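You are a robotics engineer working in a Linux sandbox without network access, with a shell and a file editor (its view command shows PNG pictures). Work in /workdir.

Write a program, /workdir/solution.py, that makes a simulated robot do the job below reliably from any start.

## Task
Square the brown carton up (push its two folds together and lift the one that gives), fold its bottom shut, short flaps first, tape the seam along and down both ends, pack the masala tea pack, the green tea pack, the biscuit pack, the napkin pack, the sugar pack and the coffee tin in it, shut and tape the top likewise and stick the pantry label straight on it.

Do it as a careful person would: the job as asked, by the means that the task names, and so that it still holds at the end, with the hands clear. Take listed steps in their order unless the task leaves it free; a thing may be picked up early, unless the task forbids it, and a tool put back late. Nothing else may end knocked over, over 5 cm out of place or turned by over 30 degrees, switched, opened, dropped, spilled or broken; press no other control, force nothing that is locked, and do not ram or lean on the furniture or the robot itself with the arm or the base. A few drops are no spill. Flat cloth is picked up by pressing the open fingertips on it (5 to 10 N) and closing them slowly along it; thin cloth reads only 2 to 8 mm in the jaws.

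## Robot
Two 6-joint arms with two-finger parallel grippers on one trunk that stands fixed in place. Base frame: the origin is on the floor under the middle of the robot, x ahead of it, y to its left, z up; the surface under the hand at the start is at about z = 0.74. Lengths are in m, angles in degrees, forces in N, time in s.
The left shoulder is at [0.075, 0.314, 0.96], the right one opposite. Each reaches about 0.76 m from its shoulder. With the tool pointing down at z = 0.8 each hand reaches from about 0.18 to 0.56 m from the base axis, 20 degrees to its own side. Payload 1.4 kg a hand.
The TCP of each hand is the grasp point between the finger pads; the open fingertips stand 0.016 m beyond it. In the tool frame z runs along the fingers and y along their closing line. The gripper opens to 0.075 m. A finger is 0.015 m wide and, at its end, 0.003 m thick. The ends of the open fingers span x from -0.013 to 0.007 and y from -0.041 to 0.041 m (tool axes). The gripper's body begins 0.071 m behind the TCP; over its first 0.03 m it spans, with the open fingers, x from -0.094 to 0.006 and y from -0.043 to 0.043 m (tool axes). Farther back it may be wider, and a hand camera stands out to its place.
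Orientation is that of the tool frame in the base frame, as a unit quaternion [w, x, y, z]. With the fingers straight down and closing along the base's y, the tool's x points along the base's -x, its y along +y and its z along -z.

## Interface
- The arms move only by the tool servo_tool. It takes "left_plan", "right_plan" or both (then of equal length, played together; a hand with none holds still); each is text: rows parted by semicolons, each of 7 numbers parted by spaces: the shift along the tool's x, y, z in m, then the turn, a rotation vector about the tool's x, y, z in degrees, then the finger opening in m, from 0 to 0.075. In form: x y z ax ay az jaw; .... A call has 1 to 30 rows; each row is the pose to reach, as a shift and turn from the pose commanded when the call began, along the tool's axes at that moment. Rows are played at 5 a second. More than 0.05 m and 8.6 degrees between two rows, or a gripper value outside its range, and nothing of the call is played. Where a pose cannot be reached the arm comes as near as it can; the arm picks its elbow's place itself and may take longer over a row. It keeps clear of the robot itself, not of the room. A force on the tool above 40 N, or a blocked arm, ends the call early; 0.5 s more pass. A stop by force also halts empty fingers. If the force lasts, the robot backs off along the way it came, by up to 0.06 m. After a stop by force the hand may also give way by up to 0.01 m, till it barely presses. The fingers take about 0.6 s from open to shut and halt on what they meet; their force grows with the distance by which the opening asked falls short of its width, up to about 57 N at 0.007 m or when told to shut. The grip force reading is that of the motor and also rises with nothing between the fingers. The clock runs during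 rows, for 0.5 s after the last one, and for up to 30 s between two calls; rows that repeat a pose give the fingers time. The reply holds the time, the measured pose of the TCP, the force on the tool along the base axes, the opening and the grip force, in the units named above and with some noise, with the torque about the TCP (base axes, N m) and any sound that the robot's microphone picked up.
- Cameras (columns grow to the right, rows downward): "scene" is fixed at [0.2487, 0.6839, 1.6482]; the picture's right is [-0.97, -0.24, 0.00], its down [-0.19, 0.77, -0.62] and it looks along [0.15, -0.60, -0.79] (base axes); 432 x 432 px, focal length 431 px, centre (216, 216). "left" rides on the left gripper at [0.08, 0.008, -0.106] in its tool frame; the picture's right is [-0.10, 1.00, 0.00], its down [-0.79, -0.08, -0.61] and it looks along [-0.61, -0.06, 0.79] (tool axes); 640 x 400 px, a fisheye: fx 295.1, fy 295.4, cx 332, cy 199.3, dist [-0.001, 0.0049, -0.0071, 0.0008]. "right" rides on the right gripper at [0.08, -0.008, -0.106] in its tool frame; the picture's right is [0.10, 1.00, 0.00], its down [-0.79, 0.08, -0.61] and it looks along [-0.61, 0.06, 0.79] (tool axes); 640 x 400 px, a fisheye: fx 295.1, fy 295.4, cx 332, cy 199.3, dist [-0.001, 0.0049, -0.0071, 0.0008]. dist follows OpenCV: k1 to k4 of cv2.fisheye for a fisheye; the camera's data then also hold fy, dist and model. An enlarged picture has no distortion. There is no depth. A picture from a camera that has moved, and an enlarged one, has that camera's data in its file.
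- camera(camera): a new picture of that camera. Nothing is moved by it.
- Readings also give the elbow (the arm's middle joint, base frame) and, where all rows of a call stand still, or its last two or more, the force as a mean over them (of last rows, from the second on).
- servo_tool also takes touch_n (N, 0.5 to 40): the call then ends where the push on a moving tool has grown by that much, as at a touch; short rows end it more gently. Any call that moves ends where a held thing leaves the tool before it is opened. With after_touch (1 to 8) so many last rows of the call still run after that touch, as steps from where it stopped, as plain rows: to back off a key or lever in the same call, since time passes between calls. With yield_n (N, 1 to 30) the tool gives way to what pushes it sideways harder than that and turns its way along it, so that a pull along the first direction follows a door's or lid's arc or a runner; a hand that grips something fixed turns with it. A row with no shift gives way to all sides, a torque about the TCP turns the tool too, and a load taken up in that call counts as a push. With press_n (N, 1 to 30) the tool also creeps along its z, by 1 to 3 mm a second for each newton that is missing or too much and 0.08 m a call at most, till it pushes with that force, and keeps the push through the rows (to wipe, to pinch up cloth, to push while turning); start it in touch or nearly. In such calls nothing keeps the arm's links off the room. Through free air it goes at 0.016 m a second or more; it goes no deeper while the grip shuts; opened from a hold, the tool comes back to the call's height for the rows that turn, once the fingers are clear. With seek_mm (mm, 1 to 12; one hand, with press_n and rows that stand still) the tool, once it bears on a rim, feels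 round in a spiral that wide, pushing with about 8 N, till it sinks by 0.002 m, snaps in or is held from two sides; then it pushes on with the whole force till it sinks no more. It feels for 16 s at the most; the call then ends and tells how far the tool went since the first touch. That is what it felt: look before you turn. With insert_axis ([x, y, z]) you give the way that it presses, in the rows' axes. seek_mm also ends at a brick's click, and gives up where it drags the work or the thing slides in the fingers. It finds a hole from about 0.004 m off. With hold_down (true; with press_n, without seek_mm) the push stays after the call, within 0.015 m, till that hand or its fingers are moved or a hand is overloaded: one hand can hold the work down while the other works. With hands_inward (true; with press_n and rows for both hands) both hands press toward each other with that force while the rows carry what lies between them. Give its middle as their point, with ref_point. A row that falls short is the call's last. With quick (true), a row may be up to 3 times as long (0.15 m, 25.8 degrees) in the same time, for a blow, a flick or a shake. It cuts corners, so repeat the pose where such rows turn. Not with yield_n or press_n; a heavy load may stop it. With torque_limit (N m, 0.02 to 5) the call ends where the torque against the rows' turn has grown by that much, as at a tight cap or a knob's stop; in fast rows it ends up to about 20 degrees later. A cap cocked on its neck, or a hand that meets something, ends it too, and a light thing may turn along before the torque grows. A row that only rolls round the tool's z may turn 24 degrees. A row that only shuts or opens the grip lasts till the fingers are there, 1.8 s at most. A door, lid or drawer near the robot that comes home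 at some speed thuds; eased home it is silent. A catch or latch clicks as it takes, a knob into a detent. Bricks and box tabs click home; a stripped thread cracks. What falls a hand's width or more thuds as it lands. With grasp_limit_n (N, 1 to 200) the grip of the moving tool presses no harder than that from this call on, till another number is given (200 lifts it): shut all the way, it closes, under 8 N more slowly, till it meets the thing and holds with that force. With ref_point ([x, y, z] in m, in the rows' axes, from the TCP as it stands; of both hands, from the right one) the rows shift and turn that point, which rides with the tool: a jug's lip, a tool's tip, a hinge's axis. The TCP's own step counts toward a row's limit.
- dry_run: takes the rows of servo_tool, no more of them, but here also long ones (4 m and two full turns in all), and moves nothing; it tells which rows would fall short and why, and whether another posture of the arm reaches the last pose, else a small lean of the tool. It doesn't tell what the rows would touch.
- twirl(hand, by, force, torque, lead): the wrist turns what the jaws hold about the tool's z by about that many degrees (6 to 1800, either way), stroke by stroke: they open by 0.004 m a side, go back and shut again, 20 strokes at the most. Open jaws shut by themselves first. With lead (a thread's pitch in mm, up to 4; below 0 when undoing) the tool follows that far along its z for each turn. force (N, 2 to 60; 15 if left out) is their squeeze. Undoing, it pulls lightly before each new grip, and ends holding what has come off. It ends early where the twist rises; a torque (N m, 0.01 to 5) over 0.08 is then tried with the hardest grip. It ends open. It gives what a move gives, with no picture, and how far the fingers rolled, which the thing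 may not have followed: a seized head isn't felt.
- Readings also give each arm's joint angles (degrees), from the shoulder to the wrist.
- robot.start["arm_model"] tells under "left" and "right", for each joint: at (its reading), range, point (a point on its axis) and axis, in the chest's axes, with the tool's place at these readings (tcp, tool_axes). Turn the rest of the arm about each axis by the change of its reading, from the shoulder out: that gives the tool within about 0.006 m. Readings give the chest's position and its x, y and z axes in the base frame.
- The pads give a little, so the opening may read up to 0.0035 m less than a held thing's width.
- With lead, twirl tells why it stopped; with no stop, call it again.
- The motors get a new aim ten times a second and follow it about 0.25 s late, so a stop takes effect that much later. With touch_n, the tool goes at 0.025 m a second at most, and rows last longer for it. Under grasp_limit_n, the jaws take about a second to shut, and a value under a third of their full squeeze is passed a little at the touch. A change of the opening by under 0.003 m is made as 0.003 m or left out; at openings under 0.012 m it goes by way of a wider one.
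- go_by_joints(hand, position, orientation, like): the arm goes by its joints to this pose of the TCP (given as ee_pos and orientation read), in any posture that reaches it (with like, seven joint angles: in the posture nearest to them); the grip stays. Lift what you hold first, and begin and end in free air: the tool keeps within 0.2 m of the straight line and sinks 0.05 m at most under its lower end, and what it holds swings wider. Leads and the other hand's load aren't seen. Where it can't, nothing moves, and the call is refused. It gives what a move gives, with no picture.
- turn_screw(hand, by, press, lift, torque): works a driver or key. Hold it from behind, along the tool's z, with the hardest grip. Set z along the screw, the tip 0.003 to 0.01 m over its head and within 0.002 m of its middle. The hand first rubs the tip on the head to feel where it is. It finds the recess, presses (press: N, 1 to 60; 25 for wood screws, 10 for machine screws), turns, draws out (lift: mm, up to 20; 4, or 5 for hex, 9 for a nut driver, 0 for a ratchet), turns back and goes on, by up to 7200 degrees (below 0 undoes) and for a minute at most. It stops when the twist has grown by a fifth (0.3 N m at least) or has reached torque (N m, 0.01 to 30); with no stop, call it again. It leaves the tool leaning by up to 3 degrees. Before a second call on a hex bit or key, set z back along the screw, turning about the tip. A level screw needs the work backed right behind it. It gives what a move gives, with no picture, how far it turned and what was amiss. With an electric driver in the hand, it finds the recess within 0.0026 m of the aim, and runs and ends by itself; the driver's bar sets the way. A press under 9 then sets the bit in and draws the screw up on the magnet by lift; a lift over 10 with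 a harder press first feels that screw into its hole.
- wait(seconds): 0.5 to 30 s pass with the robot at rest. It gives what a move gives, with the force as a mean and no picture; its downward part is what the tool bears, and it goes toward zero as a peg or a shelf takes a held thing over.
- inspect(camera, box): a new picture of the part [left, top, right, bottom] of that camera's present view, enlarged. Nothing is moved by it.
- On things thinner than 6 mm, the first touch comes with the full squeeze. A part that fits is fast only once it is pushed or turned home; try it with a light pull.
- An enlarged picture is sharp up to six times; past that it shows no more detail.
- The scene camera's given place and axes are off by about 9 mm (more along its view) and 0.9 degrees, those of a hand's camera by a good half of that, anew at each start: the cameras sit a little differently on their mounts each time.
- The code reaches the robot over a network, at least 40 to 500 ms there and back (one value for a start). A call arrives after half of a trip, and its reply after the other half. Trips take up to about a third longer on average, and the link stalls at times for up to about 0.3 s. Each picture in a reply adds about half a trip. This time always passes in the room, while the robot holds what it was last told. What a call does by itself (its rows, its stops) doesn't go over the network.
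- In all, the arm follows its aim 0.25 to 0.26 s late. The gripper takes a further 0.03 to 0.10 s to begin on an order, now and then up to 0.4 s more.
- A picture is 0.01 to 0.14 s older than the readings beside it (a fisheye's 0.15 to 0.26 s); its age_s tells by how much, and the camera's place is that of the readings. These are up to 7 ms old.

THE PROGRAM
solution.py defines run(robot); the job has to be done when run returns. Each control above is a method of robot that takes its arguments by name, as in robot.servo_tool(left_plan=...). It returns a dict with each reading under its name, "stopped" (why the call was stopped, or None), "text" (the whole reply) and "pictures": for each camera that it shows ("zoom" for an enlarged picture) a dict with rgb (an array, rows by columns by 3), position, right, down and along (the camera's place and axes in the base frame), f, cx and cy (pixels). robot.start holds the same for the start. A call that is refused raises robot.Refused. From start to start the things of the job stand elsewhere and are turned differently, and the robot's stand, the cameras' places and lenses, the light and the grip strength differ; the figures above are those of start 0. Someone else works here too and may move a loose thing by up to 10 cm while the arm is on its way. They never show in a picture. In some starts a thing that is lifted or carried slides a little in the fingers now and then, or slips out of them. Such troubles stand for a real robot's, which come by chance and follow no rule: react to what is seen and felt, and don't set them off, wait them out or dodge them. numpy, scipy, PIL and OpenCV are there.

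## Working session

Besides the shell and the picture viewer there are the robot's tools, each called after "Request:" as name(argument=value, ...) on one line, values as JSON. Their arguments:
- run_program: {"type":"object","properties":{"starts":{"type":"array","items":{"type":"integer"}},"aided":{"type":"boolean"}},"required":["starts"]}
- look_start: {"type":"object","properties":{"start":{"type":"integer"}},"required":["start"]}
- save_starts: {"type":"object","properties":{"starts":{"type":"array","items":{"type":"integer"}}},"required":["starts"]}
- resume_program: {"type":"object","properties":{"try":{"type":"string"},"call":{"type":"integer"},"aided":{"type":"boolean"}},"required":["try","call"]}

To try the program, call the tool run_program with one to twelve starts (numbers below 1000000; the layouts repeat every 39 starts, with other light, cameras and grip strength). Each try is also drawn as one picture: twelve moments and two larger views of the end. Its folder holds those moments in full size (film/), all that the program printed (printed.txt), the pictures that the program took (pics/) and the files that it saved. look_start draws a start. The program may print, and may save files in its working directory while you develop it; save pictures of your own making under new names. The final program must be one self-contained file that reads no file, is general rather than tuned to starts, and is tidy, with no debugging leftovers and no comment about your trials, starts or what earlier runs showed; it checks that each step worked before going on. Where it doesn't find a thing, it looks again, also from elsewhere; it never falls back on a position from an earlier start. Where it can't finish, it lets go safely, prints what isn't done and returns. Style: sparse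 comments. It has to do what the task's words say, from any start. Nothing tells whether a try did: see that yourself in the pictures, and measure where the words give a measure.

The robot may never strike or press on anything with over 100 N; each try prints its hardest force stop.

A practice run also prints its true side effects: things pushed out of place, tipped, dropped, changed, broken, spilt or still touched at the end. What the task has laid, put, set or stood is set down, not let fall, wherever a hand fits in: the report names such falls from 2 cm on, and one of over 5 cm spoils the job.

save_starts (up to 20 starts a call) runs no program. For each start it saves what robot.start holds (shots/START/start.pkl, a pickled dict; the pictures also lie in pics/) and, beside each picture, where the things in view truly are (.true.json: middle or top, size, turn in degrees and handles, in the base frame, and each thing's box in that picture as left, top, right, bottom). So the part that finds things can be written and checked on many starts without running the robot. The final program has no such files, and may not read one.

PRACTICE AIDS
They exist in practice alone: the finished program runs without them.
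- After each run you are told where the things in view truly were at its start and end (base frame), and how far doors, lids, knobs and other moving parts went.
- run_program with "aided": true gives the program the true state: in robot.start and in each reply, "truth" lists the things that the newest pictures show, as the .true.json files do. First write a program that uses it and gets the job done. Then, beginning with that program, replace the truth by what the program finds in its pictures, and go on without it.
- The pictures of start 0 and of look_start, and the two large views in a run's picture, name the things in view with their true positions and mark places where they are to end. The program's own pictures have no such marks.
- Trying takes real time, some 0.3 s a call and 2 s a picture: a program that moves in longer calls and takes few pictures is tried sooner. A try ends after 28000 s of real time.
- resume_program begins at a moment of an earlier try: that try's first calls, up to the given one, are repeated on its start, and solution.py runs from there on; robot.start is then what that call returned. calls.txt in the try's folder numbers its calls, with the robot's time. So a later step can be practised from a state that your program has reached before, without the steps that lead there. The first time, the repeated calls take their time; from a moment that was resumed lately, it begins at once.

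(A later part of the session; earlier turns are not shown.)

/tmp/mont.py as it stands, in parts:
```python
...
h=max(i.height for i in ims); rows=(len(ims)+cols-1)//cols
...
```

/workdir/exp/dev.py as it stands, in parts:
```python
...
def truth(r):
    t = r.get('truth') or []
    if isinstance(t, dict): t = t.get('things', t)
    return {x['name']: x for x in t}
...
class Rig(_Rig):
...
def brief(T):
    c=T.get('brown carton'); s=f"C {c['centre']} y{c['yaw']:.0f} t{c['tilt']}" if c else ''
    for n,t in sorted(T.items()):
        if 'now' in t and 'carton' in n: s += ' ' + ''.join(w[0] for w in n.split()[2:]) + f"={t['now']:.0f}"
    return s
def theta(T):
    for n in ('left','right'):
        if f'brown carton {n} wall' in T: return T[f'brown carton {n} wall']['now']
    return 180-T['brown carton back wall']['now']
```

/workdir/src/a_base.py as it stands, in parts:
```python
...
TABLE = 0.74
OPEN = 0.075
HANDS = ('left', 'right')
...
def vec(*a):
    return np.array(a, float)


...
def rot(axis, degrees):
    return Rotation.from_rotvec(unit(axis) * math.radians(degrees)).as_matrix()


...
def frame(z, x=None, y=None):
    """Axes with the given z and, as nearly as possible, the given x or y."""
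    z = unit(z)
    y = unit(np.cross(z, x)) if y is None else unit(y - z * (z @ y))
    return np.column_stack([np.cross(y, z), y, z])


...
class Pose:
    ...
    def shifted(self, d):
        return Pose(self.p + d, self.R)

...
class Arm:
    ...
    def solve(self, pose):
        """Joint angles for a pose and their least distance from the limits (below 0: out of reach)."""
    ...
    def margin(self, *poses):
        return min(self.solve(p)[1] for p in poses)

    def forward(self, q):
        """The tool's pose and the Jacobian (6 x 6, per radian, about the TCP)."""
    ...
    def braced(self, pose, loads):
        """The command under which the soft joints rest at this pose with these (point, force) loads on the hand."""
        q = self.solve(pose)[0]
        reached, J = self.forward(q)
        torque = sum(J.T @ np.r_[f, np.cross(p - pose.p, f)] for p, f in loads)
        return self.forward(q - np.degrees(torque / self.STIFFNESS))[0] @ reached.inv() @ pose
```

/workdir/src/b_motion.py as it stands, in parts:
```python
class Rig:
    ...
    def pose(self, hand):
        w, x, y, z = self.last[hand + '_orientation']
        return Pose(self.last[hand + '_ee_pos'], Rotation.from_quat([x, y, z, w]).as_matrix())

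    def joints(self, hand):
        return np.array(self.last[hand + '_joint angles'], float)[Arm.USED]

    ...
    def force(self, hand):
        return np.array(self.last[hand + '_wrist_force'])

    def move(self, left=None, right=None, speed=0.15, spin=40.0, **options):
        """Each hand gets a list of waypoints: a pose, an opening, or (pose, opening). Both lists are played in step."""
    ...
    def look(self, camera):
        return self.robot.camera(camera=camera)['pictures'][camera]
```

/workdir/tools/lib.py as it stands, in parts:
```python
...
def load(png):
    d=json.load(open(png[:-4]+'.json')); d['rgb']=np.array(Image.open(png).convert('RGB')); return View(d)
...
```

View /tmp/m.png

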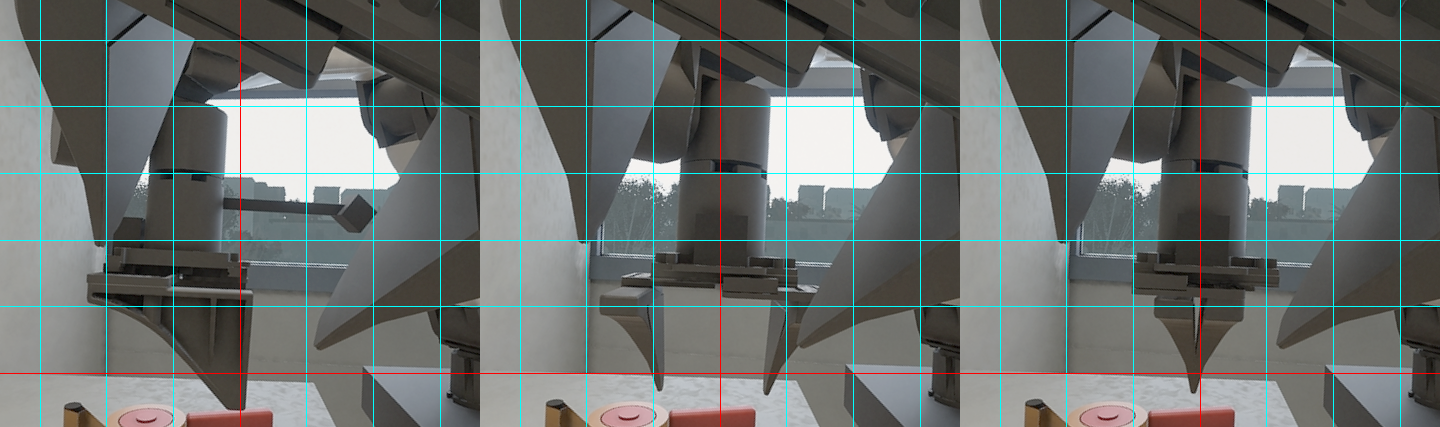

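```bash
cd /workdir; ls; wc -l src/*.py exp/*.py tools/*; cat src/a_base.py src/b_motion.py src/c_view.py
```

```text
__pycache__
exp
mk.sh
pics
runs
shots
solution.py
src
start0
tools
  134 src/a_base.py
   66 src/b_motion.py
   42 src/c_view.py
  125 exp/dev.py
   26 exp/e1.py
   53 exp/e2.py
   15 exp/e3.py
   19 exp/e4.py
   37 exp/e5.py
   11 exp/e6.py
   19 exp/e7.py
   17 exp/e8.py
   62 exp/steps.py
    4 tools/last.sh
   24 tools/lib.py
   10 tools/mont.py
    2 tools/out.sh
  666 total
import math

import cv2
import numpy as np
from scipy.optimize import least_squares
from scipy.spatial.transform import Rotation

TABLE = 0.74
OPEN = 0.075
HANDS = ('left', 'right')
X, Y, Z = np.eye(3)


def vec(*a):
    return np.array(a, float)


def unit(v):
    return np.asarray(v, float) / np.linalg.norm(v)


def rot(axis, degrees):
    return Rotation.from_rotvec(unit(axis) * math.radians(degrees)).as_matrix()


def rotvec(R):
    return Rotation.from_matrix(R).as_rotvec()


def from_rotvec(w):
    return Rotation.from_rotvec(w).as_matrix()


def angle(Ra, Rb):
    return math.degrees(np.linalg.norm(rotvec(Ra.T @ Rb)))


def frame(z, x=None, y=None):
    """Axes with the given z and, as nearly as possible, the given x or y."""
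    z = unit(z)
    y = unit(np.cross(z, x)) if y is None else unit(y - z * (z @ y))
    return np.column_stack([np.cross(y, z), y, z])


def wrap(a, period=360.0):
    return (a + period / 2) % period - period / 2


class Pose:
    def __init__(self, p, R=None):
        self.p = np.array(p, float)
        self.R = np.eye(3) if R is None else np.array(R, float)

    def __matmul__(self, other):
        if isinstance(other, Pose):
            return Pose(self.p + self.R @ other.p, self.R @ other.R)
        return np.asarray(other, float) @ self.R.T + self.p

    def inv(self):
        return Pose(-self.R.T @ self.p, self.R.T)

    def shifted(self, d):
        return Pose(self.p + d, self.R)

    def toward(self, other, t):
        return Pose(self.p + t * (other.p - self.p), self.R @ from_rotvec(t * rotvec(self.R.T @ other.R)))

    def __repr__(self):
        return f'{np.round(self.p, 4).tolist()} x{np.round(self.R[:, 0], 2).tolist()} z{np.round(self.R[:, 2], 2).tolist()}'


class Arm:
    """Closed-form inverse kinematics, with the lengths taken from the robot's own arm model."""
    USED = [0, 1, 3, 4, 5, 6]
    STIFFNESS = vec(80, 80, 80, 10, 10, 10)

    def __init__(self, model, chest):
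        q = np.array(model['at'], float)[self.USED]
        self.lo, self.hi = np.array(model['range'], float)[self.USED].T
        p = np.array(model['point'], float)[self.USED] + chest
        a = np.array([unit(model['axis'][i]) for i in self.USED])
        tool = Pose(np.array(model['tcp']) + chest, frame(model['tool_axes'][2], x=model['tool_axes'][0]))
        wrist = p[4] + a[4] * ((p[5] - p[4]) @ a[4])
        self.side = -np.sign(a[0][2])
        self.base = vec(p[0][0], p[0][1], p[1][2])
        self.offset = np.linalg.norm(p[1] - self.base)
        self.upper, self.fore, self.link = (np.linalg.norm(d) for d in (p[2] - p[1], p[3] - p[2], wrist - p[3]))
        self.wrist = tool.inv() @ wrist
        self.crook = q[1] + q[2] - math.degrees(math.acos((p[3] - p[2])[2] / self.fore))

    def solve(self, pose):
        """Joint angles for a pose and their least distance from the limits (below 0: out of reach)."""
        w = pose @ self.wrist - self.base
        heading = math.atan2(w[1], w[0])
        c, s = math.cos(heading), math.sin(heading)
        x, _, z = (pose.R.T @ np.array([[c, -s, 0], [s, c, 0], [0, 0, 1]]))
        pitch = math.atan2(z[0], z[2]) % (2 * math.pi)
        yaw = math.asin(max(-1.0, min(1.0, z[1])))
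        b = vec(-math.cos(pitch), 0, math.sin(pitch))
        roll = math.atan2(np.cross(x, -b) @ z, -x @ b)
        r = math.hypot(w[0], w[1]) - self.offset - self.link * math.sin(pitch)
        h = w[2] - self.link * math.cos(pitch)
        k = (r * r + h * h - self.upper ** 2 - self.fore ** 2) / (2 * self.upper * self.fore)
        bend = math.acos(max(-1.0, min(1.0, k)))
        lift = math.atan2(r, h) - math.atan2(self.fore * math.sin(bend), self.upper + self.fore * math.cos(bend))
        q = np.degrees([-self.side * heading, lift, bend, pitch - lift - bend, self.side * yaw, self.side * roll])
        q += (0, 0, self.crook, -self.crook, 90, 0)
        return q, min((q - self.lo).min(), (self.hi - q).min(), 150 * (0.985 - k))

    def margin(self, *poses):
        return min(self.solve(p)[1] for p in poses)

    def forward(self, q):
        """The tool's pose and the Jacobian (6 x 6, per radian, about the TCP)."""
        heading, lift, bend, wrist, yaw, roll = np.radians(q - (0, 0, self.crook, -self.crook, 90, 0))
        heading, yaw, roll = -self.side * heading, self.side * yaw, self.side * roll
        r, n = vec(math.cos(heading), math.sin(heading), 0), vec(-math.sin(heading), math.cos(heading), 0)
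        points = [self.base, self.base + self.offset * r]
        for pitch, length in ((lift, self.upper), (lift + bend, self.fore), (lift + bend + wrist, self.link)):
            a = math.sin(pitch) * r + math.cos(pitch) * Z
            points.append(points[-1] + length * a)
        b = np.cross(a, n)
        z = math.cos(yaw) * a + math.sin(yaw) * n
        R = frame(z, x=math.sin(roll) * np.cross(z, b) - math.cos(roll) * b)
        pose = Pose(points[-1] - R @ self.wrist, R)
        axes = np.array([-self.side * Z, n, n, n, self.side * b, -self.side * z])
        return pose, np.vstack([np.cross(axes, pose.p - np.array(points + points[-1:])).T, axes.T])

    def braced(self, pose, loads):
        """The command under which the soft joints rest at this pose with these (point, force) loads on the hand."""
        q = self.solve(pose)[0]
        reached, J = self.forward(q)
        torque = sum(J.T @ np.r_[f, np.cross(p - pose.p, f)] for p, f in loads)
        return self.forward(q - np.degrees(torque / self.STIFFNESS))[0] @ reached.inv() @ pose


class Rig:
    """Both arms: keeps the commanded poses and turns waypoints into rows."""

    def __init__(self, robot):
        self.robot = robot
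        self.last, self.ended = robot.start, None
        chest = np.array(robot.start['chest position'])
        self.arm = {h: Arm(robot.start['arm_model'][h], chest) for h in HANDS}
        self.cmd = {h: self.pose(h) for h in HANDS}
        self.jaw = {h: min(OPEN, self.width(h)) for h in HANDS}

    def pose(self, hand):
        w, x, y, z = self.last[hand + '_orientation']
        return Pose(self.last[hand + '_ee_pos'], Rotation.from_quat([x, y, z, w]).as_matrix())

    def joints(self, hand):
        return np.array(self.last[hand + '_joint angles'], float)[Arm.USED]

    def width(self, hand):
        return self.last[hand + '_gripper_width']

    def force(self, hand):
        return np.array(self.last[hand + '_wrist_force'])

    def move(self, left=None, right=None, speed=0.15, spin=40.0, **options):
        """Each hand gets a list of waypoints: a pose, an opening, or (pose, opening). Both lists are played in step."""
        plans = {h: p if isinstance(p, list) else [p] for h, p in (('left', left), ('right', right)) if p is not None}
        rows = {h: [] for h in plans}
        at = {h: (self.cmd[h], self.jaw[h]) for h in plans}
        for k in range(max(len(p) for p in plans.values())):
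            goal, n = {}, 1
            for h, plan in plans.items():
                w = plan[k] if k < len(plan) else None
                goal[h] = at[h] if w is None else w if isinstance(w, tuple) else (w, at[h][1]) if isinstance(w, Pose) else (at[h][0], w)
                n = max(n, np.linalg.norm(goal[h][0].p - at[h][0].p) / (0.2 * min(speed, 0.24)),
                        angle(goal[h][0].R, at[h][0].R) / (0.2 * min(spin, 42.0)))
            n = math.ceil(n - 1e-6)
            for h in plans:
                (a, ja), (b, jb) = at[h], goal[h]
                rows[h] += [(a.toward(b, i / n), ja + (jb - ja) * i / n) for i in range(1, n + 1)]
            at = goal
        total = len(next(iter(rows.values())))
        size = math.ceil(total / math.ceil(total / 30))
        for first in range(0, total, size):
            if self.play({h: r[first:first + size] for h, r in rows.items()}, **options):
                break
        return self.ended

    def play(self, rows, **options):
        for h, part in rows.items():
            back = self.cmd[h].inv()
            steps = [(back @ pose, jaw) for pose, jaw in part]
            options[h + '_plan'] = '; '.join(
                ' '.join(f'{v:.5f}' for v in (*s.p, *np.degrees(rotvec(s.R)), min(max(jaw, 0), OPEN))) for s, jaw in steps)
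        self.last = self.robot.servo_tool(**options)
        self.ended = self.last['stopped'] or next((f'{k}: {v}' for k, v in self.last.items() if 'out of reach' in k), None)
        for h, part in rows.items():
            self.cmd[h], self.jaw[h] = part[-1]
            if self.ended:
                self.cmd[h] = self.pose(h)
        return self.ended

    def look(self, camera):
        return self.robot.camera(camera=camera)['pictures'][camera]


class View:
    """A picture and the camera that took it."""

    def __init__(self, picture):
        self.rgb = np.ascontiguousarray(picture['rgb'][..., :3])
        self.pose = Pose(picture['position'], frame(picture['along'], x=picture['right']))
        self.f = vec(picture['f'], picture.get('fy', picture['f']))
        self.c = vec(picture['cx'], picture['cy'])
        self.k = np.array(picture['dist'], float) if picture.get('model') == 'fisheye' else None

    def bend(self, t):
        s = t * t
        return t * (1 + s * (self.k[0] + s * (self.k[1] + s * (self.k[2] + s * self.k[3]))))

    def project(self, points, pose=None):
        pose = pose or self.pose
        v = (np.asarray(points, float) - pose.p) @ pose.R
        if self.k is None:
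            return v[..., :2] / np.maximum(v[..., 2:], 1e-3) * self.f + self.c
        r = np.linalg.norm(v[..., :2], axis=-1, keepdims=True) + 1e-12
        return v[..., :2] / r * self.bend(np.minimum(np.arctan2(r, v[..., 2:]), 1.5)) * self.f + self.c

    def rays(self, pixels):
        m = (np.asarray(pixels, float) - self.c) / self.f
        if self.k is None:
            v = np.concatenate([m, np.ones_like(m[..., :1])], -1)
            return v / np.linalg.norm(v, axis=-1, keepdims=True) @ self.pose.R.T
        r = np.linalg.norm(m, axis=-1, keepdims=True) + 1e-12
        t = r.copy()
        for _ in range(6):
            t += r - self.bend(t)
        return np.concatenate([m / r * np.sin(t), np.cos(t)], -1) @ self.pose.R.T

    def on_level(self, pixels, z):
        d = self.rays(pixels)
        return self.pose.p + d * ((z - self.pose.p[2]) / np.minimum(d[..., 2:], -1e-3))

    def sample(self, points, image=None):
        px = self.project(points).astype(np.float32)
        return cv2.remap(self.rgb if image is None else image, px[..., 0], px[..., 1], cv2.INTER_LINEAR)
```

```bash
cd /workdir; cat exp/dev.py exp/steps.py exp/e6.py tools/lib.py
```

```text
import pickle, os
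def show(g, tag='', hands=HANDS):
    for h in hands:
        p = g.pose(h); c = g.cmd[h]
        print(f"{tag} t={g.last['clock']} {h[0]} at {np.round(p.p,3).tolist()} off {np.round((p.p-c.p)*1000).astype(int).tolist()} {np.round(np.degrees(rotvec(p.R@c.R.T)),1).tolist()} F {np.round(g.force(h)).astype(int).tolist()} w {g.width(h)} q {np.round(g.joints(h)).astype(int).tolist()}", (g.ended or '')[:60])
def truth(r):
    t = r.get('truth') or []
    if isinstance(t, dict): t = t.get('things', t)
    return {x['name']: x for x in t}
def down(yaw=0, tilt=0, az=0):
    return rot(np.cross(rot(Z,az)@X, Z), tilt) @ rot(Z, yaw) @ frame(-Z, x=-X)

def extra(r):
    return [l for l in r['text'].split('\n') if not any(l.startswith(k) for k in ('clock','left_','right_','chest','left joints','right joints'))]
SEEN={}
def state(g, cam=None, tag=''):
    r = g.robot.camera(camera=cam) if cam else g.last
    T = truth(r); SEEN.update(T)
    c = T.get('brown carton')
    s = f"{tag} C {c['centre']} yaw {c['yaw']} tilt {c['tilt']}" if c else tag
    for n,t in sorted(T.items()):
        if 'now' in t and 'carton' in n: s += ' ' + ''.join(w[0] for w in n.split()[2:]) + f"={t['now']:.0f}"
    print(s)
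    return T
def keep(g, name, **kw):
    pickle.dump(dict(cmd={h:(g.cmd[h].p,g.cmd[h].R) for h in HANDS}, jaw=g.jaw, clock=g.last['clock'], **kw), open(f'/workdir/exp/{name}.pkl','wb'))
def gun_truth(T):
    t=T['red tape gun']; R=rot(Z,t['yaw'])
    return Pose(np.array(t['centre'])+R@vec(0.037,0.0095,0),R)
def gun_grip(alpha,flip,x=-0.115,z=-0.002):
    a=math.radians(alpha)
    return Pose([x,-0.027,z],frame(vec(math.sin(a),0,-math.cos(a)),y=Y*flip))
def gstate(g,cam='scene',tag=''):
    r=g.robot.camera(camera=cam); t=truth(r).get('red tape gun')
    if t: print(tag,'gun',t['centre'],t['yaw'],t['tilt'],t['handles'],'in tool',np.round(g.pose('right').inv()@np.array([t['centre'],t['handles'][0]]),3).tolist())
    else: print(tag,'gun unseen')
    return truth(r)
def zoom(g,cam,point,half,V=None):
    V = V or (View(g.robot.start['pictures'][cam]) if cam=='scene' and cam in g.robot.start['pictures'] else View(g.look(cam)))
    c=V.project(point); r=max(half*V.f[0]/np.linalg.norm(point-V.pose.p),20); H,W=V.rgb.shape[:2]
    r=min(r,H/2-1); c=np.clip(c,r,[W-r-1,H-r-1])
    return g.robot.inspect(camera=cam,box=[int(c[0]-r),int(c[1]-r),int(c[0]+r),int(c[1]+r)])
def gun_full(g,T):
    t=T['red tape gun']; c,h=np.array(t['centre']),np.array(t['handles'][0])
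    gy=g.pose('right').R[:,1]
    d=c-h
    gy=gy*np.sign(gy@d) if abs(gy@d)>0.006 else gy
    e=unit(d); n=unit(gy-e*(e@gy)); a=math.atan2(0.0175,0.093)
    gx=e*math.cos(a)-n*math.sin(a); gy=e*math.sin(a)+n*math.cos(a)
    R=np.column_stack([gx,gy,np.cross(gx,gy)])
    return Pose(c+R@vec(0.037,0.0095,0),R)
def inhand(g,tag='',cam=None):
    T=truth(g.robot.camera(camera=cam) if cam else g.last)
    if 'red tape gun' not in T: print(tag,'unseen'); return
    G=gun_full(g,T); P=G.inv()@g.pose('right')
    print(tag,'tcp in gun',np.round(P.p,3).tolist(),'alpha',round(math.degrees(math.atan2(P.R[0,2],-P.R[2,2])),1),'skew',round(math.degrees(math.asin(P.R[0,1])),1),'roller',np.round(G@vec(0.1045,-0.058,0),3).tolist(), 'gripF',g.last['right_grasp_force'])
    return P
ROLLER=vec(0.1045,-0.058,0)
def gun_at(roller,t,beta):
    b=math.radians(beta)
    gx=-math.cos(b)*Z-math.sin(b)*t; gy=-math.cos(b)*t+math.sin(b)*Z
    R=np.column_stack([gx,gy,np.cross(gx,gy)])
    return Pose(roller-R@ROLLER,R)
def gun_cmd(g,G,grip,push=0*Z):
    return g.arm['right'].braced(G@grip,[(G@vec(-0.01,-0.015,0),-4.2*Z),(G@ROLLER,-push)])
import glob
def readlog(f):
    out=[]
    with open(f,'rb') as h:
        while True:
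            try: out.append(pickle.load(h))
            except EOFError: return out
def _plain(v):
    if isinstance(v,Pose): return ('POSE',v.p,v.R)
    if isinstance(v,dict): return {k:_plain(x) for k,x in v.items()}
    return v
def _rich(v):
    if isinstance(v,tuple) and len(v)==3 and isinstance(v[0],str) and v[0]=='POSE': return Pose(v[1],v[2])
    if isinstance(v,dict): return {k:_rich(x) for k,x in v.items()}
    return v
_Rig=Rig
class Rig(_Rig):
    def __init__(self,robot):
        super().__init__(robot)
        self.mem={}
        s=robot.start
        if s.get('clock'):
            for f in sorted(glob.glob('/workdir/runs/*/log.pkl'),reverse=True):
                hit=[e for e in readlog(f) if abs(e[1]['clock']-s['clock'])<0.15 and np.allclose(e[1]['right_ee_pos']+e[1]['left_ee_pos'],s['right_ee_pos']+s['left_ee_pos'],atol=0.002)]
                if hit:
                    e=hit[0]; self.cmd={h:Pose(*e[0][h]) for h in HANDS}
                    self.jaw=e[3] if len(e)>3 else {h:(0 if s[h+'_grasp_force']>10 else s[h+'_gripper_width']) for h in HANDS}
                    self.mem=_rich(e[4]) if len(e)>4 else {}
                    break
            else: raise RuntimeError('no state to resume from')
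    def play(self,*a,**k):
        r=super().play(*a,**k)
        with open('log.pkl','ab') as f: pickle.dump((dict((h,(self.cmd[h].p,self.cmd[h].R)) for h in HANDS),{k:v for k,v in self.last.items() if k!='pictures'},k,self.jaw,_plain(self.mem)),f)
        return r

def take_gun(g,G,yaw=62,alpha=25):
    P = G@gun_grip(0,1,z=-0.009)
    g.move(right=[(P.shifted(0.08*Z),0.06),P,P,0.0,0.0,0.0])
    G2 = Pose(G.p+vec(-0.03,0,0),rot(Z,yaw))
    P2 = G2@gun_grip(0,1,z=-0.009)
    g.move(right=[P.shifted(0.03*Z),P2.shifted(0.03*Z),P2,0.06,0.06,P2.shifted(0.08*Z)],speed=0.08)
    up=P2.shifted(0.08*Z)
    G2=gun_truth(gstate(g,'right'))
    Q=G2@gun_grip(alpha,-1,x=-0.095,z=-0.011)
    g.move(right=[Pose(up.p,rot(Z,-90)@up.R),Q.shifted(0.06*Z),Q,Q])
    g.move(right=[0.0,0.0,0.0]); inhand(g,'  grip','right')
    g.move(right=[Q.shifted(0.15*Z)]*2,speed=0.08)
    return inhand(g,'  lift')
def start_no(): return int(os.getcwd().split('start')[-1])
def brief(T):
    c=T.get('brown carton'); s=f"C {c['centre']} y{c['yaw']:.0f} t{c['tilt']}" if c else ''
    for n,t in sorted(T.items()):
        if 'now' in t and 'carton' in n: s += ' ' + ''.join(w[0] for w in n.split()[2:]) + f"={t['now']:.0f}"
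    return s
def theta(T):
    for n in ('left','right'):
        if f'brown carton {n} wall' in T: return T[f'brown carton {n} wall']['now']
    return 180-T['brown carton back wall']['now']

def rep(g,tag,cam=None):
    T=truth(g.robot.camera(camera=cam) if cam else g.last)
    print(tag,np.round(g.force('left')).astype(int).tolist(),np.round(g.force('right')).astype(int).tolist(),brief(T),(g.ended or '')[:70])
    return T
def square(g,C):
    POKE=vec(-0.003,-OPEN/2,0.016)
    def stop(y,z,tilt=-35):
        R = C.R @ rot(X, tilt) @ down()
        return Pose(C @ vec(0,y,z) - 0.016*R[:,2], R)
    def poke(y,z,tilt=18,F=0,d=None):
        R = C.R @ rot(X, tilt) @ down(); p=C@vec(0,y,z)
        d=unit(vec(0,y-0.125,z) if d is None else d)
        return g.arm['right'].braced(Pose(p-R@POKE,R),[(p,F*C.R@d)])
    tip=lambda: C.inv()@(g.pose('right')@POKE)
    def arc(a,F,dy=0):
        ca,sa = math.cos(math.radians(a)), math.sin(math.radians(a))
        return poke(dy-0.17*ca,z0+0.004+0.17*sa,18+min(a,100)/5,F,vec(0,-0.25-0.17*ca,0.17*sa) if a<=100 else vec(0,-0.1,1))
    g.move(left=(stop(0.133,0.10),0), right=(poke(-0.315,0.10),OPEN))
    g.look('scene')
    g.move(left=stop(0.133,0.02), right=poke(-0.315,0.02))
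    g.move(left=stop(0.133,-0.007), right=poke(-0.315,-0.007), speed=0.04)
    z0=tip()[2]-0.0008
    for h in (0.010,0.008,0.012,0.006):
        g.move(right=poke(-0.315,z0+h+0.002), speed=0.03); e=tip()[2]-z0-h
        g.move(right=poke(-0.262,z0+h+0.002-e), speed=0.04)
        y0=tip()[1]; print('z0',z0,'e',e,'tip',tip(),g.force('right'))
        g.move(right=[poke(y0,z0+h+0.008,18,9),arc(12,13,y0+0.17),arc(30,11,y0+0.17),arc(45,7,y0+0.17)], speed=0.06); T=rep(g,'pop'); print(tip())
        if theta(T)>10: break
        g.move(right=[poke(y0,z0+h+0.008,18,2),poke(-0.315,z0+h+0.008)],speed=0.08)
    else: raise SystemExit
    dy=y0+0.17
    g.move(right=[arc(a,F,dy) for a,F in ((65,4),(85,4),(100,4),(102,7))], speed=0.08); rep(g,'100')
    g.move(left=stop(0.22,0.1,-45))
    g.move(right=[arc(a,7,dy) for a in (120,135,138)], speed=0.08); rep(g,135)
    g.move(right=[arc(a,1,dy) for a in (135,120,105,92)], speed=0.08)
    g.move(right=g.cmd['right'].shifted(vec(0,-0.03,0.06)), speed=0.08)
    return rep(g,'free','scene')
def clamp(g,h,M,phi,gap=0,F=0,gam=40,flip=1):
    s=1 if h=='left' else -1
    u=rot(Y,phi)@Z
    R=M.R@frame(-(math.cos(math.radians(gam))*s*Y+math.sin(math.radians(gam))*u),x=flip*u)
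    p=M@(s*(0.127+gap)*Y)
    return g.arm[h].braced(Pose(p-R@vec(0.007 if flip>0 else -0.011,0,0.016),R),[(p,s*F*M.R[:,1]-0.06*F*Z)])
def must(g,*a,**k):
    if g.move(*a,**k): show(g,'STOP'); raise SystemExit(g.ended)
def turn(g,M0,M1,by=90,lift=0.175,F=7):
    both=lambda f,**k: must(g,**{h:f(h) for h in HANDS},**k)
    def at(t):
        M=M0.toward(M1,t); M.p[2]=TABLE+lift; return M
    A={}
    for h in HANDS:
        m,a,gam,flip=max((g.arm[h].margin(clamp(g,h,M0,a,0.02,0,gam,flip),clamp(g,h,M0,a,0,F,gam,flip),*[clamp(g,h,at(t),a+by*t,0,F,gam,flip) for t in (0.3,0.6,1)],clamp(g,h,M1,a+by,0.02,0,gam,flip)),a,gam,flip) for a in np.arange(-30,16,5)-by/2 for gam in (32,40) for flip in (1,-1))
        A[h]=a,gam,flip; print(h,round(m),a,gam,flip)
    c=lambda h,M,t,gap=0,F=0: clamp(g,h,M,A[h][0]+by*t,gap,F,*A[h][1:])
    both(lambda h:[(clamp(g,h,M0.shifted(0.1*Z),-20,0.05,0,60,A[h][2]),OPEN),c(h,M0,0,0.02)])
    both(lambda h:[c(h,M0,0),c(h,M0,0,0,F)],speed=0.04); rep(g,'clamp')
    both(lambda h:[c(h,at(0),0,0,F)],speed=0.08); rep(g,'up')
    both(lambda h:[c(h,at(t),t,0,F) for t in np.linspace(0,1,10)],speed=0.08,spin=30); rep(g,'turned','scene')
    both(lambda h:[c(h,M1,1,0,F)]*2,speed=0.05); rep(g,'down')
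    both(lambda h:[c(h,M1,1),c(h,M1,1,0.02),clamp(g,h,M1.shifted(0.08*Z),0,0.08,0,55,A[h][2])],speed=0.08)
    return rep(g,'free','scene')
def run(robot):
    g = Rig(robot)
    T=state(g,'scene')
    c=T['brown carton']; C = Pose([*c['centre'][:2], TABLE], rot(Z, c['yaw']+90))
    M0=Pose(C@vec(0,-0.06*math.cos(math.radians(theta(T))),0.087),C.R)
    M1=Pose([0.33,-0.08,TABLE+0.133])
    turn(g,M0,M1)
    g.move(left=g.cmd['left'].shifted(0.02*Y))
    for n,t in truth(robot.camera(camera='left')).items():
        if 'carton' in n: print(n,t.get('centre'),t.get('pivot'))
    g.look('right')
import glob,json,sys,pickle,os
from PIL import Image
src=''.join(open(f).read() for f in sorted(glob.glob('/workdir/src/*.py')))+open('/workdir/exp/dev.py').read()
exec(compile(src,'lib','exec'))
def load(png):
    d=json.load(open(png[:-4]+'.json')); d['rgb']=np.array(Image.open(png).convert('RGB')); return View(d)
def save(a,f='/tmp/m.png'): Image.fromarray(np.asarray(a,np.uint8)).save(f)
def lastrun(): return sorted(glob.glob('/workdir/runs/*'))[-1]
def truths(s):
    T={}
    for c in ['scene','right','left']:
        for t in json.load(open(f'/workdir/shots/{s}/pics/000_{c}.true.json'))['things']: T[t['name']]=t
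    return T
def start(s): return pickle.load(open(f'/workdir/shots/{s}/start.pkl','rb'))
S0=start(0)
ARM={h:Arm(S0['arm_model'][h],np.array(S0['chest position'])) for h in HANDS}
ITEMS=['masala tea pack','green tea pack','biscuit pack','napkin pack','sugar pack','coffee tin']
def carton0(s):
    T=truths(s)
    if 'brown carton' in T: c=T['brown carton']; return Pose([*c['centre'][:2],TABLE],rot(Z,c['yaw']+90))
    for n,off in (('left wall',(0,.04)),('back wall',(0,-.17))):
        t=T.get('brown carton '+n)
        if t:
            R=rot(Z,math.degrees(math.atan2(-t['axis'][1],-t['axis'][0]))); return Pose(vec(*t['centre'][:2],TABLE)-R@vec(*off,0),R)
```

View /workdir/start0/pics/000_scene.png

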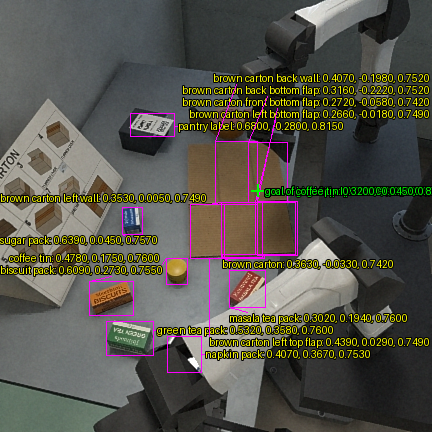

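```bash
cd /workdir; python3 -c "
import json
for t in json.load(open('shots/3/pics/000_scene.true.json'))['things']: print(t)
d=json.load(open('shots/3/pics/000_scene.true.json')); print({k:v for k,v in d.items() if k!='things'})
"; ls runs; ls runs/020_start3 runs/020_start3/pics; cat runs/020_start3/calls.txt | cut -c1-150
```

```text
{'name': 'brown carton', 'centre': [0.328, -0.017, 0.742], 'size': [0.25, 0.101, 0.004], 'yaw': -93.0, 'tilt': 0, 'foot_top_z': [0.74, 0.743]}
{'name': 'masala tea pack', 'centre': [0.52, 0.28, 0.76], 'size': [0.085, 0.046, 0.04], 'yaw': -1.0, 'tilt': 0, 'foot_top_z': [0.74, 0.78], 'box': [161, 146, 195, 173]}
{'name': 'brown carton inside', 'top': [0.284, -0.015, 0.828], 'size': [0.238, 0.158], 'yaw': -93.0}
{'name': 'green tea pack', 'centre': [0.282, 0.382, 0.76], 'size': [0.085, 0.046, 0.04], 'yaw': -158.0, 'tilt': 0, 'foot_top_z': [0.74, 0.78], 'box': [70, 146, 93, 169]}
{'name': 'biscuit pack', 'centre': [0.581, -0.032, 0.755], 'size': [0.09, 0.04, 0.03], 'yaw': -87.0, 'tilt': 0, 'foot_top_z': [0.74, 0.77], 'box': [228, 213, 260, 251]}
{'name': 'napkin pack', 'centre': [0.407, 0.249, 0.753], 'size': [0.088, 0.05, 0.026], 'yaw': 154.0, 'tilt': 0, 'foot_top_z': [0.74, 0.766], 'box': [143, 169, 161, 187]}
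{'name': 'sugar pack', 'centre': [0.286, 0.231, 0.757], 'size': [0.062, 0.042, 0.034], 'yaw': 143.0, 'tilt': 0, 'foot_top_z': [0.74, 0.774]}
{'name': 'coffee tin', 'centre': [0.544, 0.103, 0.76], 'size': [0.05, 0.05, 0.041], 'yaw': 125.0, 'tilt': 0, 'foot_top_z': [0.74, 0.781], 'box': [200, 186, 219, 210]}
{'name': 'pantry label', 'centre': [0.687, -0.228, 0.815], 'size': [0.076, 0.114, 0.0], 'yaw': -55.0, 'tilt': 0, 'foot_top_z': [0.814, 0.816], 'box': [303, 240, 356, 294]}
{'name': 'brown carton front bottom flap', 'centre': [0.235, -0.013, 0.742], 'handles': [[0.202, 0.029, 0.742]], 'moves': 'turns', 'axis': [0.05, 1.0, 0.0], 'pivot': [0.278, -0.015, 0.742], 'now': 0.0, 'shut_open': [90.0, 0.0], 'box': [77, 239, 125, 294]}
{'name': 'brown carton left bottom flap', 'centre': [0.24, 0.027, 0.749], 'handles': [[0.204, 0.001, 0.75]], 'moves': 'turns', 'axis': [-0.05, -1.0, 0.03], 'pivot': [0.283, 0.025, 0.749], 'now': 0.0, 'shut_open': [90.0, 0.0], 'box': [78, 232, 127, 292]}
{'name': 'brown carton left wall', 'centre': [0.33, 0.023, 0.749], 'moves': 'turns', 'axis': [-1.0, 0.05, 0.0], 'pivot': [0.326, -0.062, 0.75], 'now': 2.0, 'shut_open': [90.0, 0.0], 'box': [115, 218, 168, 281]}
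{'name': 'brown carton back bottom flap', 'centre': [0.227, -0.183, 0.752], 'handles': [[0.19, -0.222, 0.752]], 'moves': 'turns', 'axis': [-0.05, -1.0, 0.0], 'pivot': [0.27, -0.185, 0.752], 'now': 0.0, 'shut_open': [90.0, 0.0], 'box': [86, 283, 152, 407]}
{'name': 'brown carton back wall', 'centre': [0.321, -0.187, 0.752], 'moves': 'turns', 'axis': [-1.0, 0.05, 0.0], 'pivot': [0.315, -0.312, 0.75], 'now': 178.0, 'shut_open': [90.0, 0.0], 'box': [125, 269, 206, 392]}
{'name': 'brown carton left top flap', 'centre': [0.42, 0.019, 0.749], 'handles': [[0.455, 0.017, 0.749]], 'moves': 'turns', 'axis': [0.05, 1.0, -0.03], 'pivot': [0.377, 0.021, 0.749], 'now': 0.0, 'shut_open': [90.0, 0.0], 'box': [150, 211, 203, 269]}
{'name': 'brown carton front top flap', 'centre': [0.422, -0.021, 0.742], 'handles': [[0.457, -0.023, 0.742]], 'moves': 'turns', 'axis': [-0.05, -1.0, 0.0], 'pivot': [0.379, -0.02, 0.742], 'now': 0.0, 'shut_open': [90.0, 0.0], 'box': [169, 211, 204, 270]}
{'time_s': 0.0}
003_start3
004_start26
005_start3
006_start3
007_start3
008_start3
009_start3
010_start3
011_start3
012_start3
013_start3
014_start3
015_start3
016_start3
016_start42
016_start81
017_start3
018_start3
019_start3
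020_start3
021_start3
022_start3
023_start3
024_start3
025_start3
026_start3
027_start42
028_start42
029_start3
runs/020_start3:
calls.txt
film
film.png
log.pkl
pics
printed.txt
solution.py

runs/020_start3/pics:
000_left.json
000_left.png
000_right.json
000_right.png
000_scene.json
000_scene.png
002_scene.json
002_scene.png
015_scene.json
015_scene.png
021_scene.json
021_scene.png
024_scene.json
024_scene.png
026_left.json
026_left.png
027_right.json
027_right.png
1 2.7 s servo_tool
2 3.0 s camera
3 5.5 s servo_tool
4 7.6 s servo_tool
5 9.4 s servo_tool
6 14.0 s servo_tool
7 15.0 s servo_tool
8 16.9 s servo_tool
9 19.3 s servo_tool
10 22.4 s servo_tool
11 24.4 s servo_tool
12 24.7 s camera
13 27.8 s servo_tool
14 30.1 s servo_tool
15 35.7 s servo_tool
16 36.0 s camera
17 38.0 s servo_tool
18 41.0 s servo_tool
19 41.3 s camera
20 42.4 s servo_tool
21 42.7 s camera
22 43.2 s camera
```

```bash
cd /workdir; cat > exp/e9.py <<'EOF'
def tips(jaw):
    return np.array([[x,s*(jaw/2+t),0.016] for x in (-0.011,0.007) for s in (1,-1) for t in (0,0.003)])
def clamp2(g,h,M,gam,phi,roll,jaw,gap=0,F=0):
    s=1 if h=='left' else -1
    u=rot(Y,phi)@Z
    R=M.R@frame(-(math.cos(math.radians(gam))*s*Y+math.sin(math.radians(gam))*u),x=u)@rot(Z,s*roll)
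    P=tips(jaw)@R.T; d=P@(-s*M.R[:,1]); c=P[d>d.max()-0.0005].mean(0)
    p=M@(s*(0.127+gap)*Y)
    return g.arm[h].braced(Pose(p-c,R),[(p,s*F*M.R[:,1])])
def est(g,h):
    a=g.arm[h]; q=g.joints(h); qc=a.solve(g.cmd[h])[0]; q=a.solve(g.pose(h))[0]; J=a.forward(q)[1]
    return np.linalg.lstsq(J[:3].T,a.STIFFNESS*np.radians(q-qc),rcond=None)[0]
def rep2(g,tag,cam=None):
    T=truth(g.robot.camera(camera=cam) if cam else g.last)
    print(tag,*[f"{h[0]} {np.round(g.pose(h).p,3).tolist()} F{np.round(g.force(h)).astype(int).tolist()}" for h in HANDS],brief(T)[:60],(g.ended or '')[:50]); return T
def run(robot):
    g = Rig(robot)
    both=lambda f,**k: g.move(**{h:f(h) for h in HANDS},**k)
    for gam,phi,roll,jaw in ((40,-20,0,0),(25,-60,0,0),(25,-60,90,0),(45,-20,90,0),(45,-20,180,0),(25,-80,0,OPEN)):
        T=truth(robot.camera(camera='scene'))
        c=T['brown carton']; C = Pose([*c['centre'][:2], TABLE], rot(Z, c['yaw']+90))
        M=Pose(C@vec(0,-0.06*math.cos(math.radians(theta(T))),0.10),C.R)
        c=lambda h,dz=0,gap=0,F=0: clamp2(g,h,M.shifted(dz*Z),gam,phi,roll,jaw,gap,F)
        m=[round(g.arm[h].margin(c(h,0.08,0.05),c(h,0,0,6),c(h,0.04,0,6))) for h in HANDS]
        print('##',gam,phi,roll,jaw,m)
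        if min(m)<0: continue
        both(lambda h:[(c(h,0.08,0.05),jaw),c(h,0,0.02)])
        both(lambda h:[c(h),c(h,0,0,6)],speed=0.04); rep2(g,' clamp')
        both(lambda h:[c(h,0.04,0,6)],speed=0.05); rep2(g,' up','scene'); g.look('right')
        both(lambda h:[c(h,0,0,6),c(h),c(h,0,0.03),c(h,0.08,0.05)],speed=0.08)
EOF
./mk.sh exp/e9.py; cat mk.sh tools/last.sh tools/out.sh
```

```text
#!/bin/bash
cd /workdir; cat src/*.py exp/dev.py exp/steps.py "$1" > solution.py; python3 -m py_compile solution.py
#!/bin/bash
# last.sh cols width [skip] : montage of the pictures of the newest run
d=$(ls -d /workdir/runs/* | sort | tail -1)
python3 /workdir/tools/mont.py /tmp/m.png $1 $2 $(ls $d/pics/*.png | grep -v /000_ | tail -n +${3:-1} | head -n ${4:-99})
#!/bin/bash
d=$(ls -d /workdir/runs/* | sort | tail -1); cut -c1-${1:-170} $d/printed.txt
```

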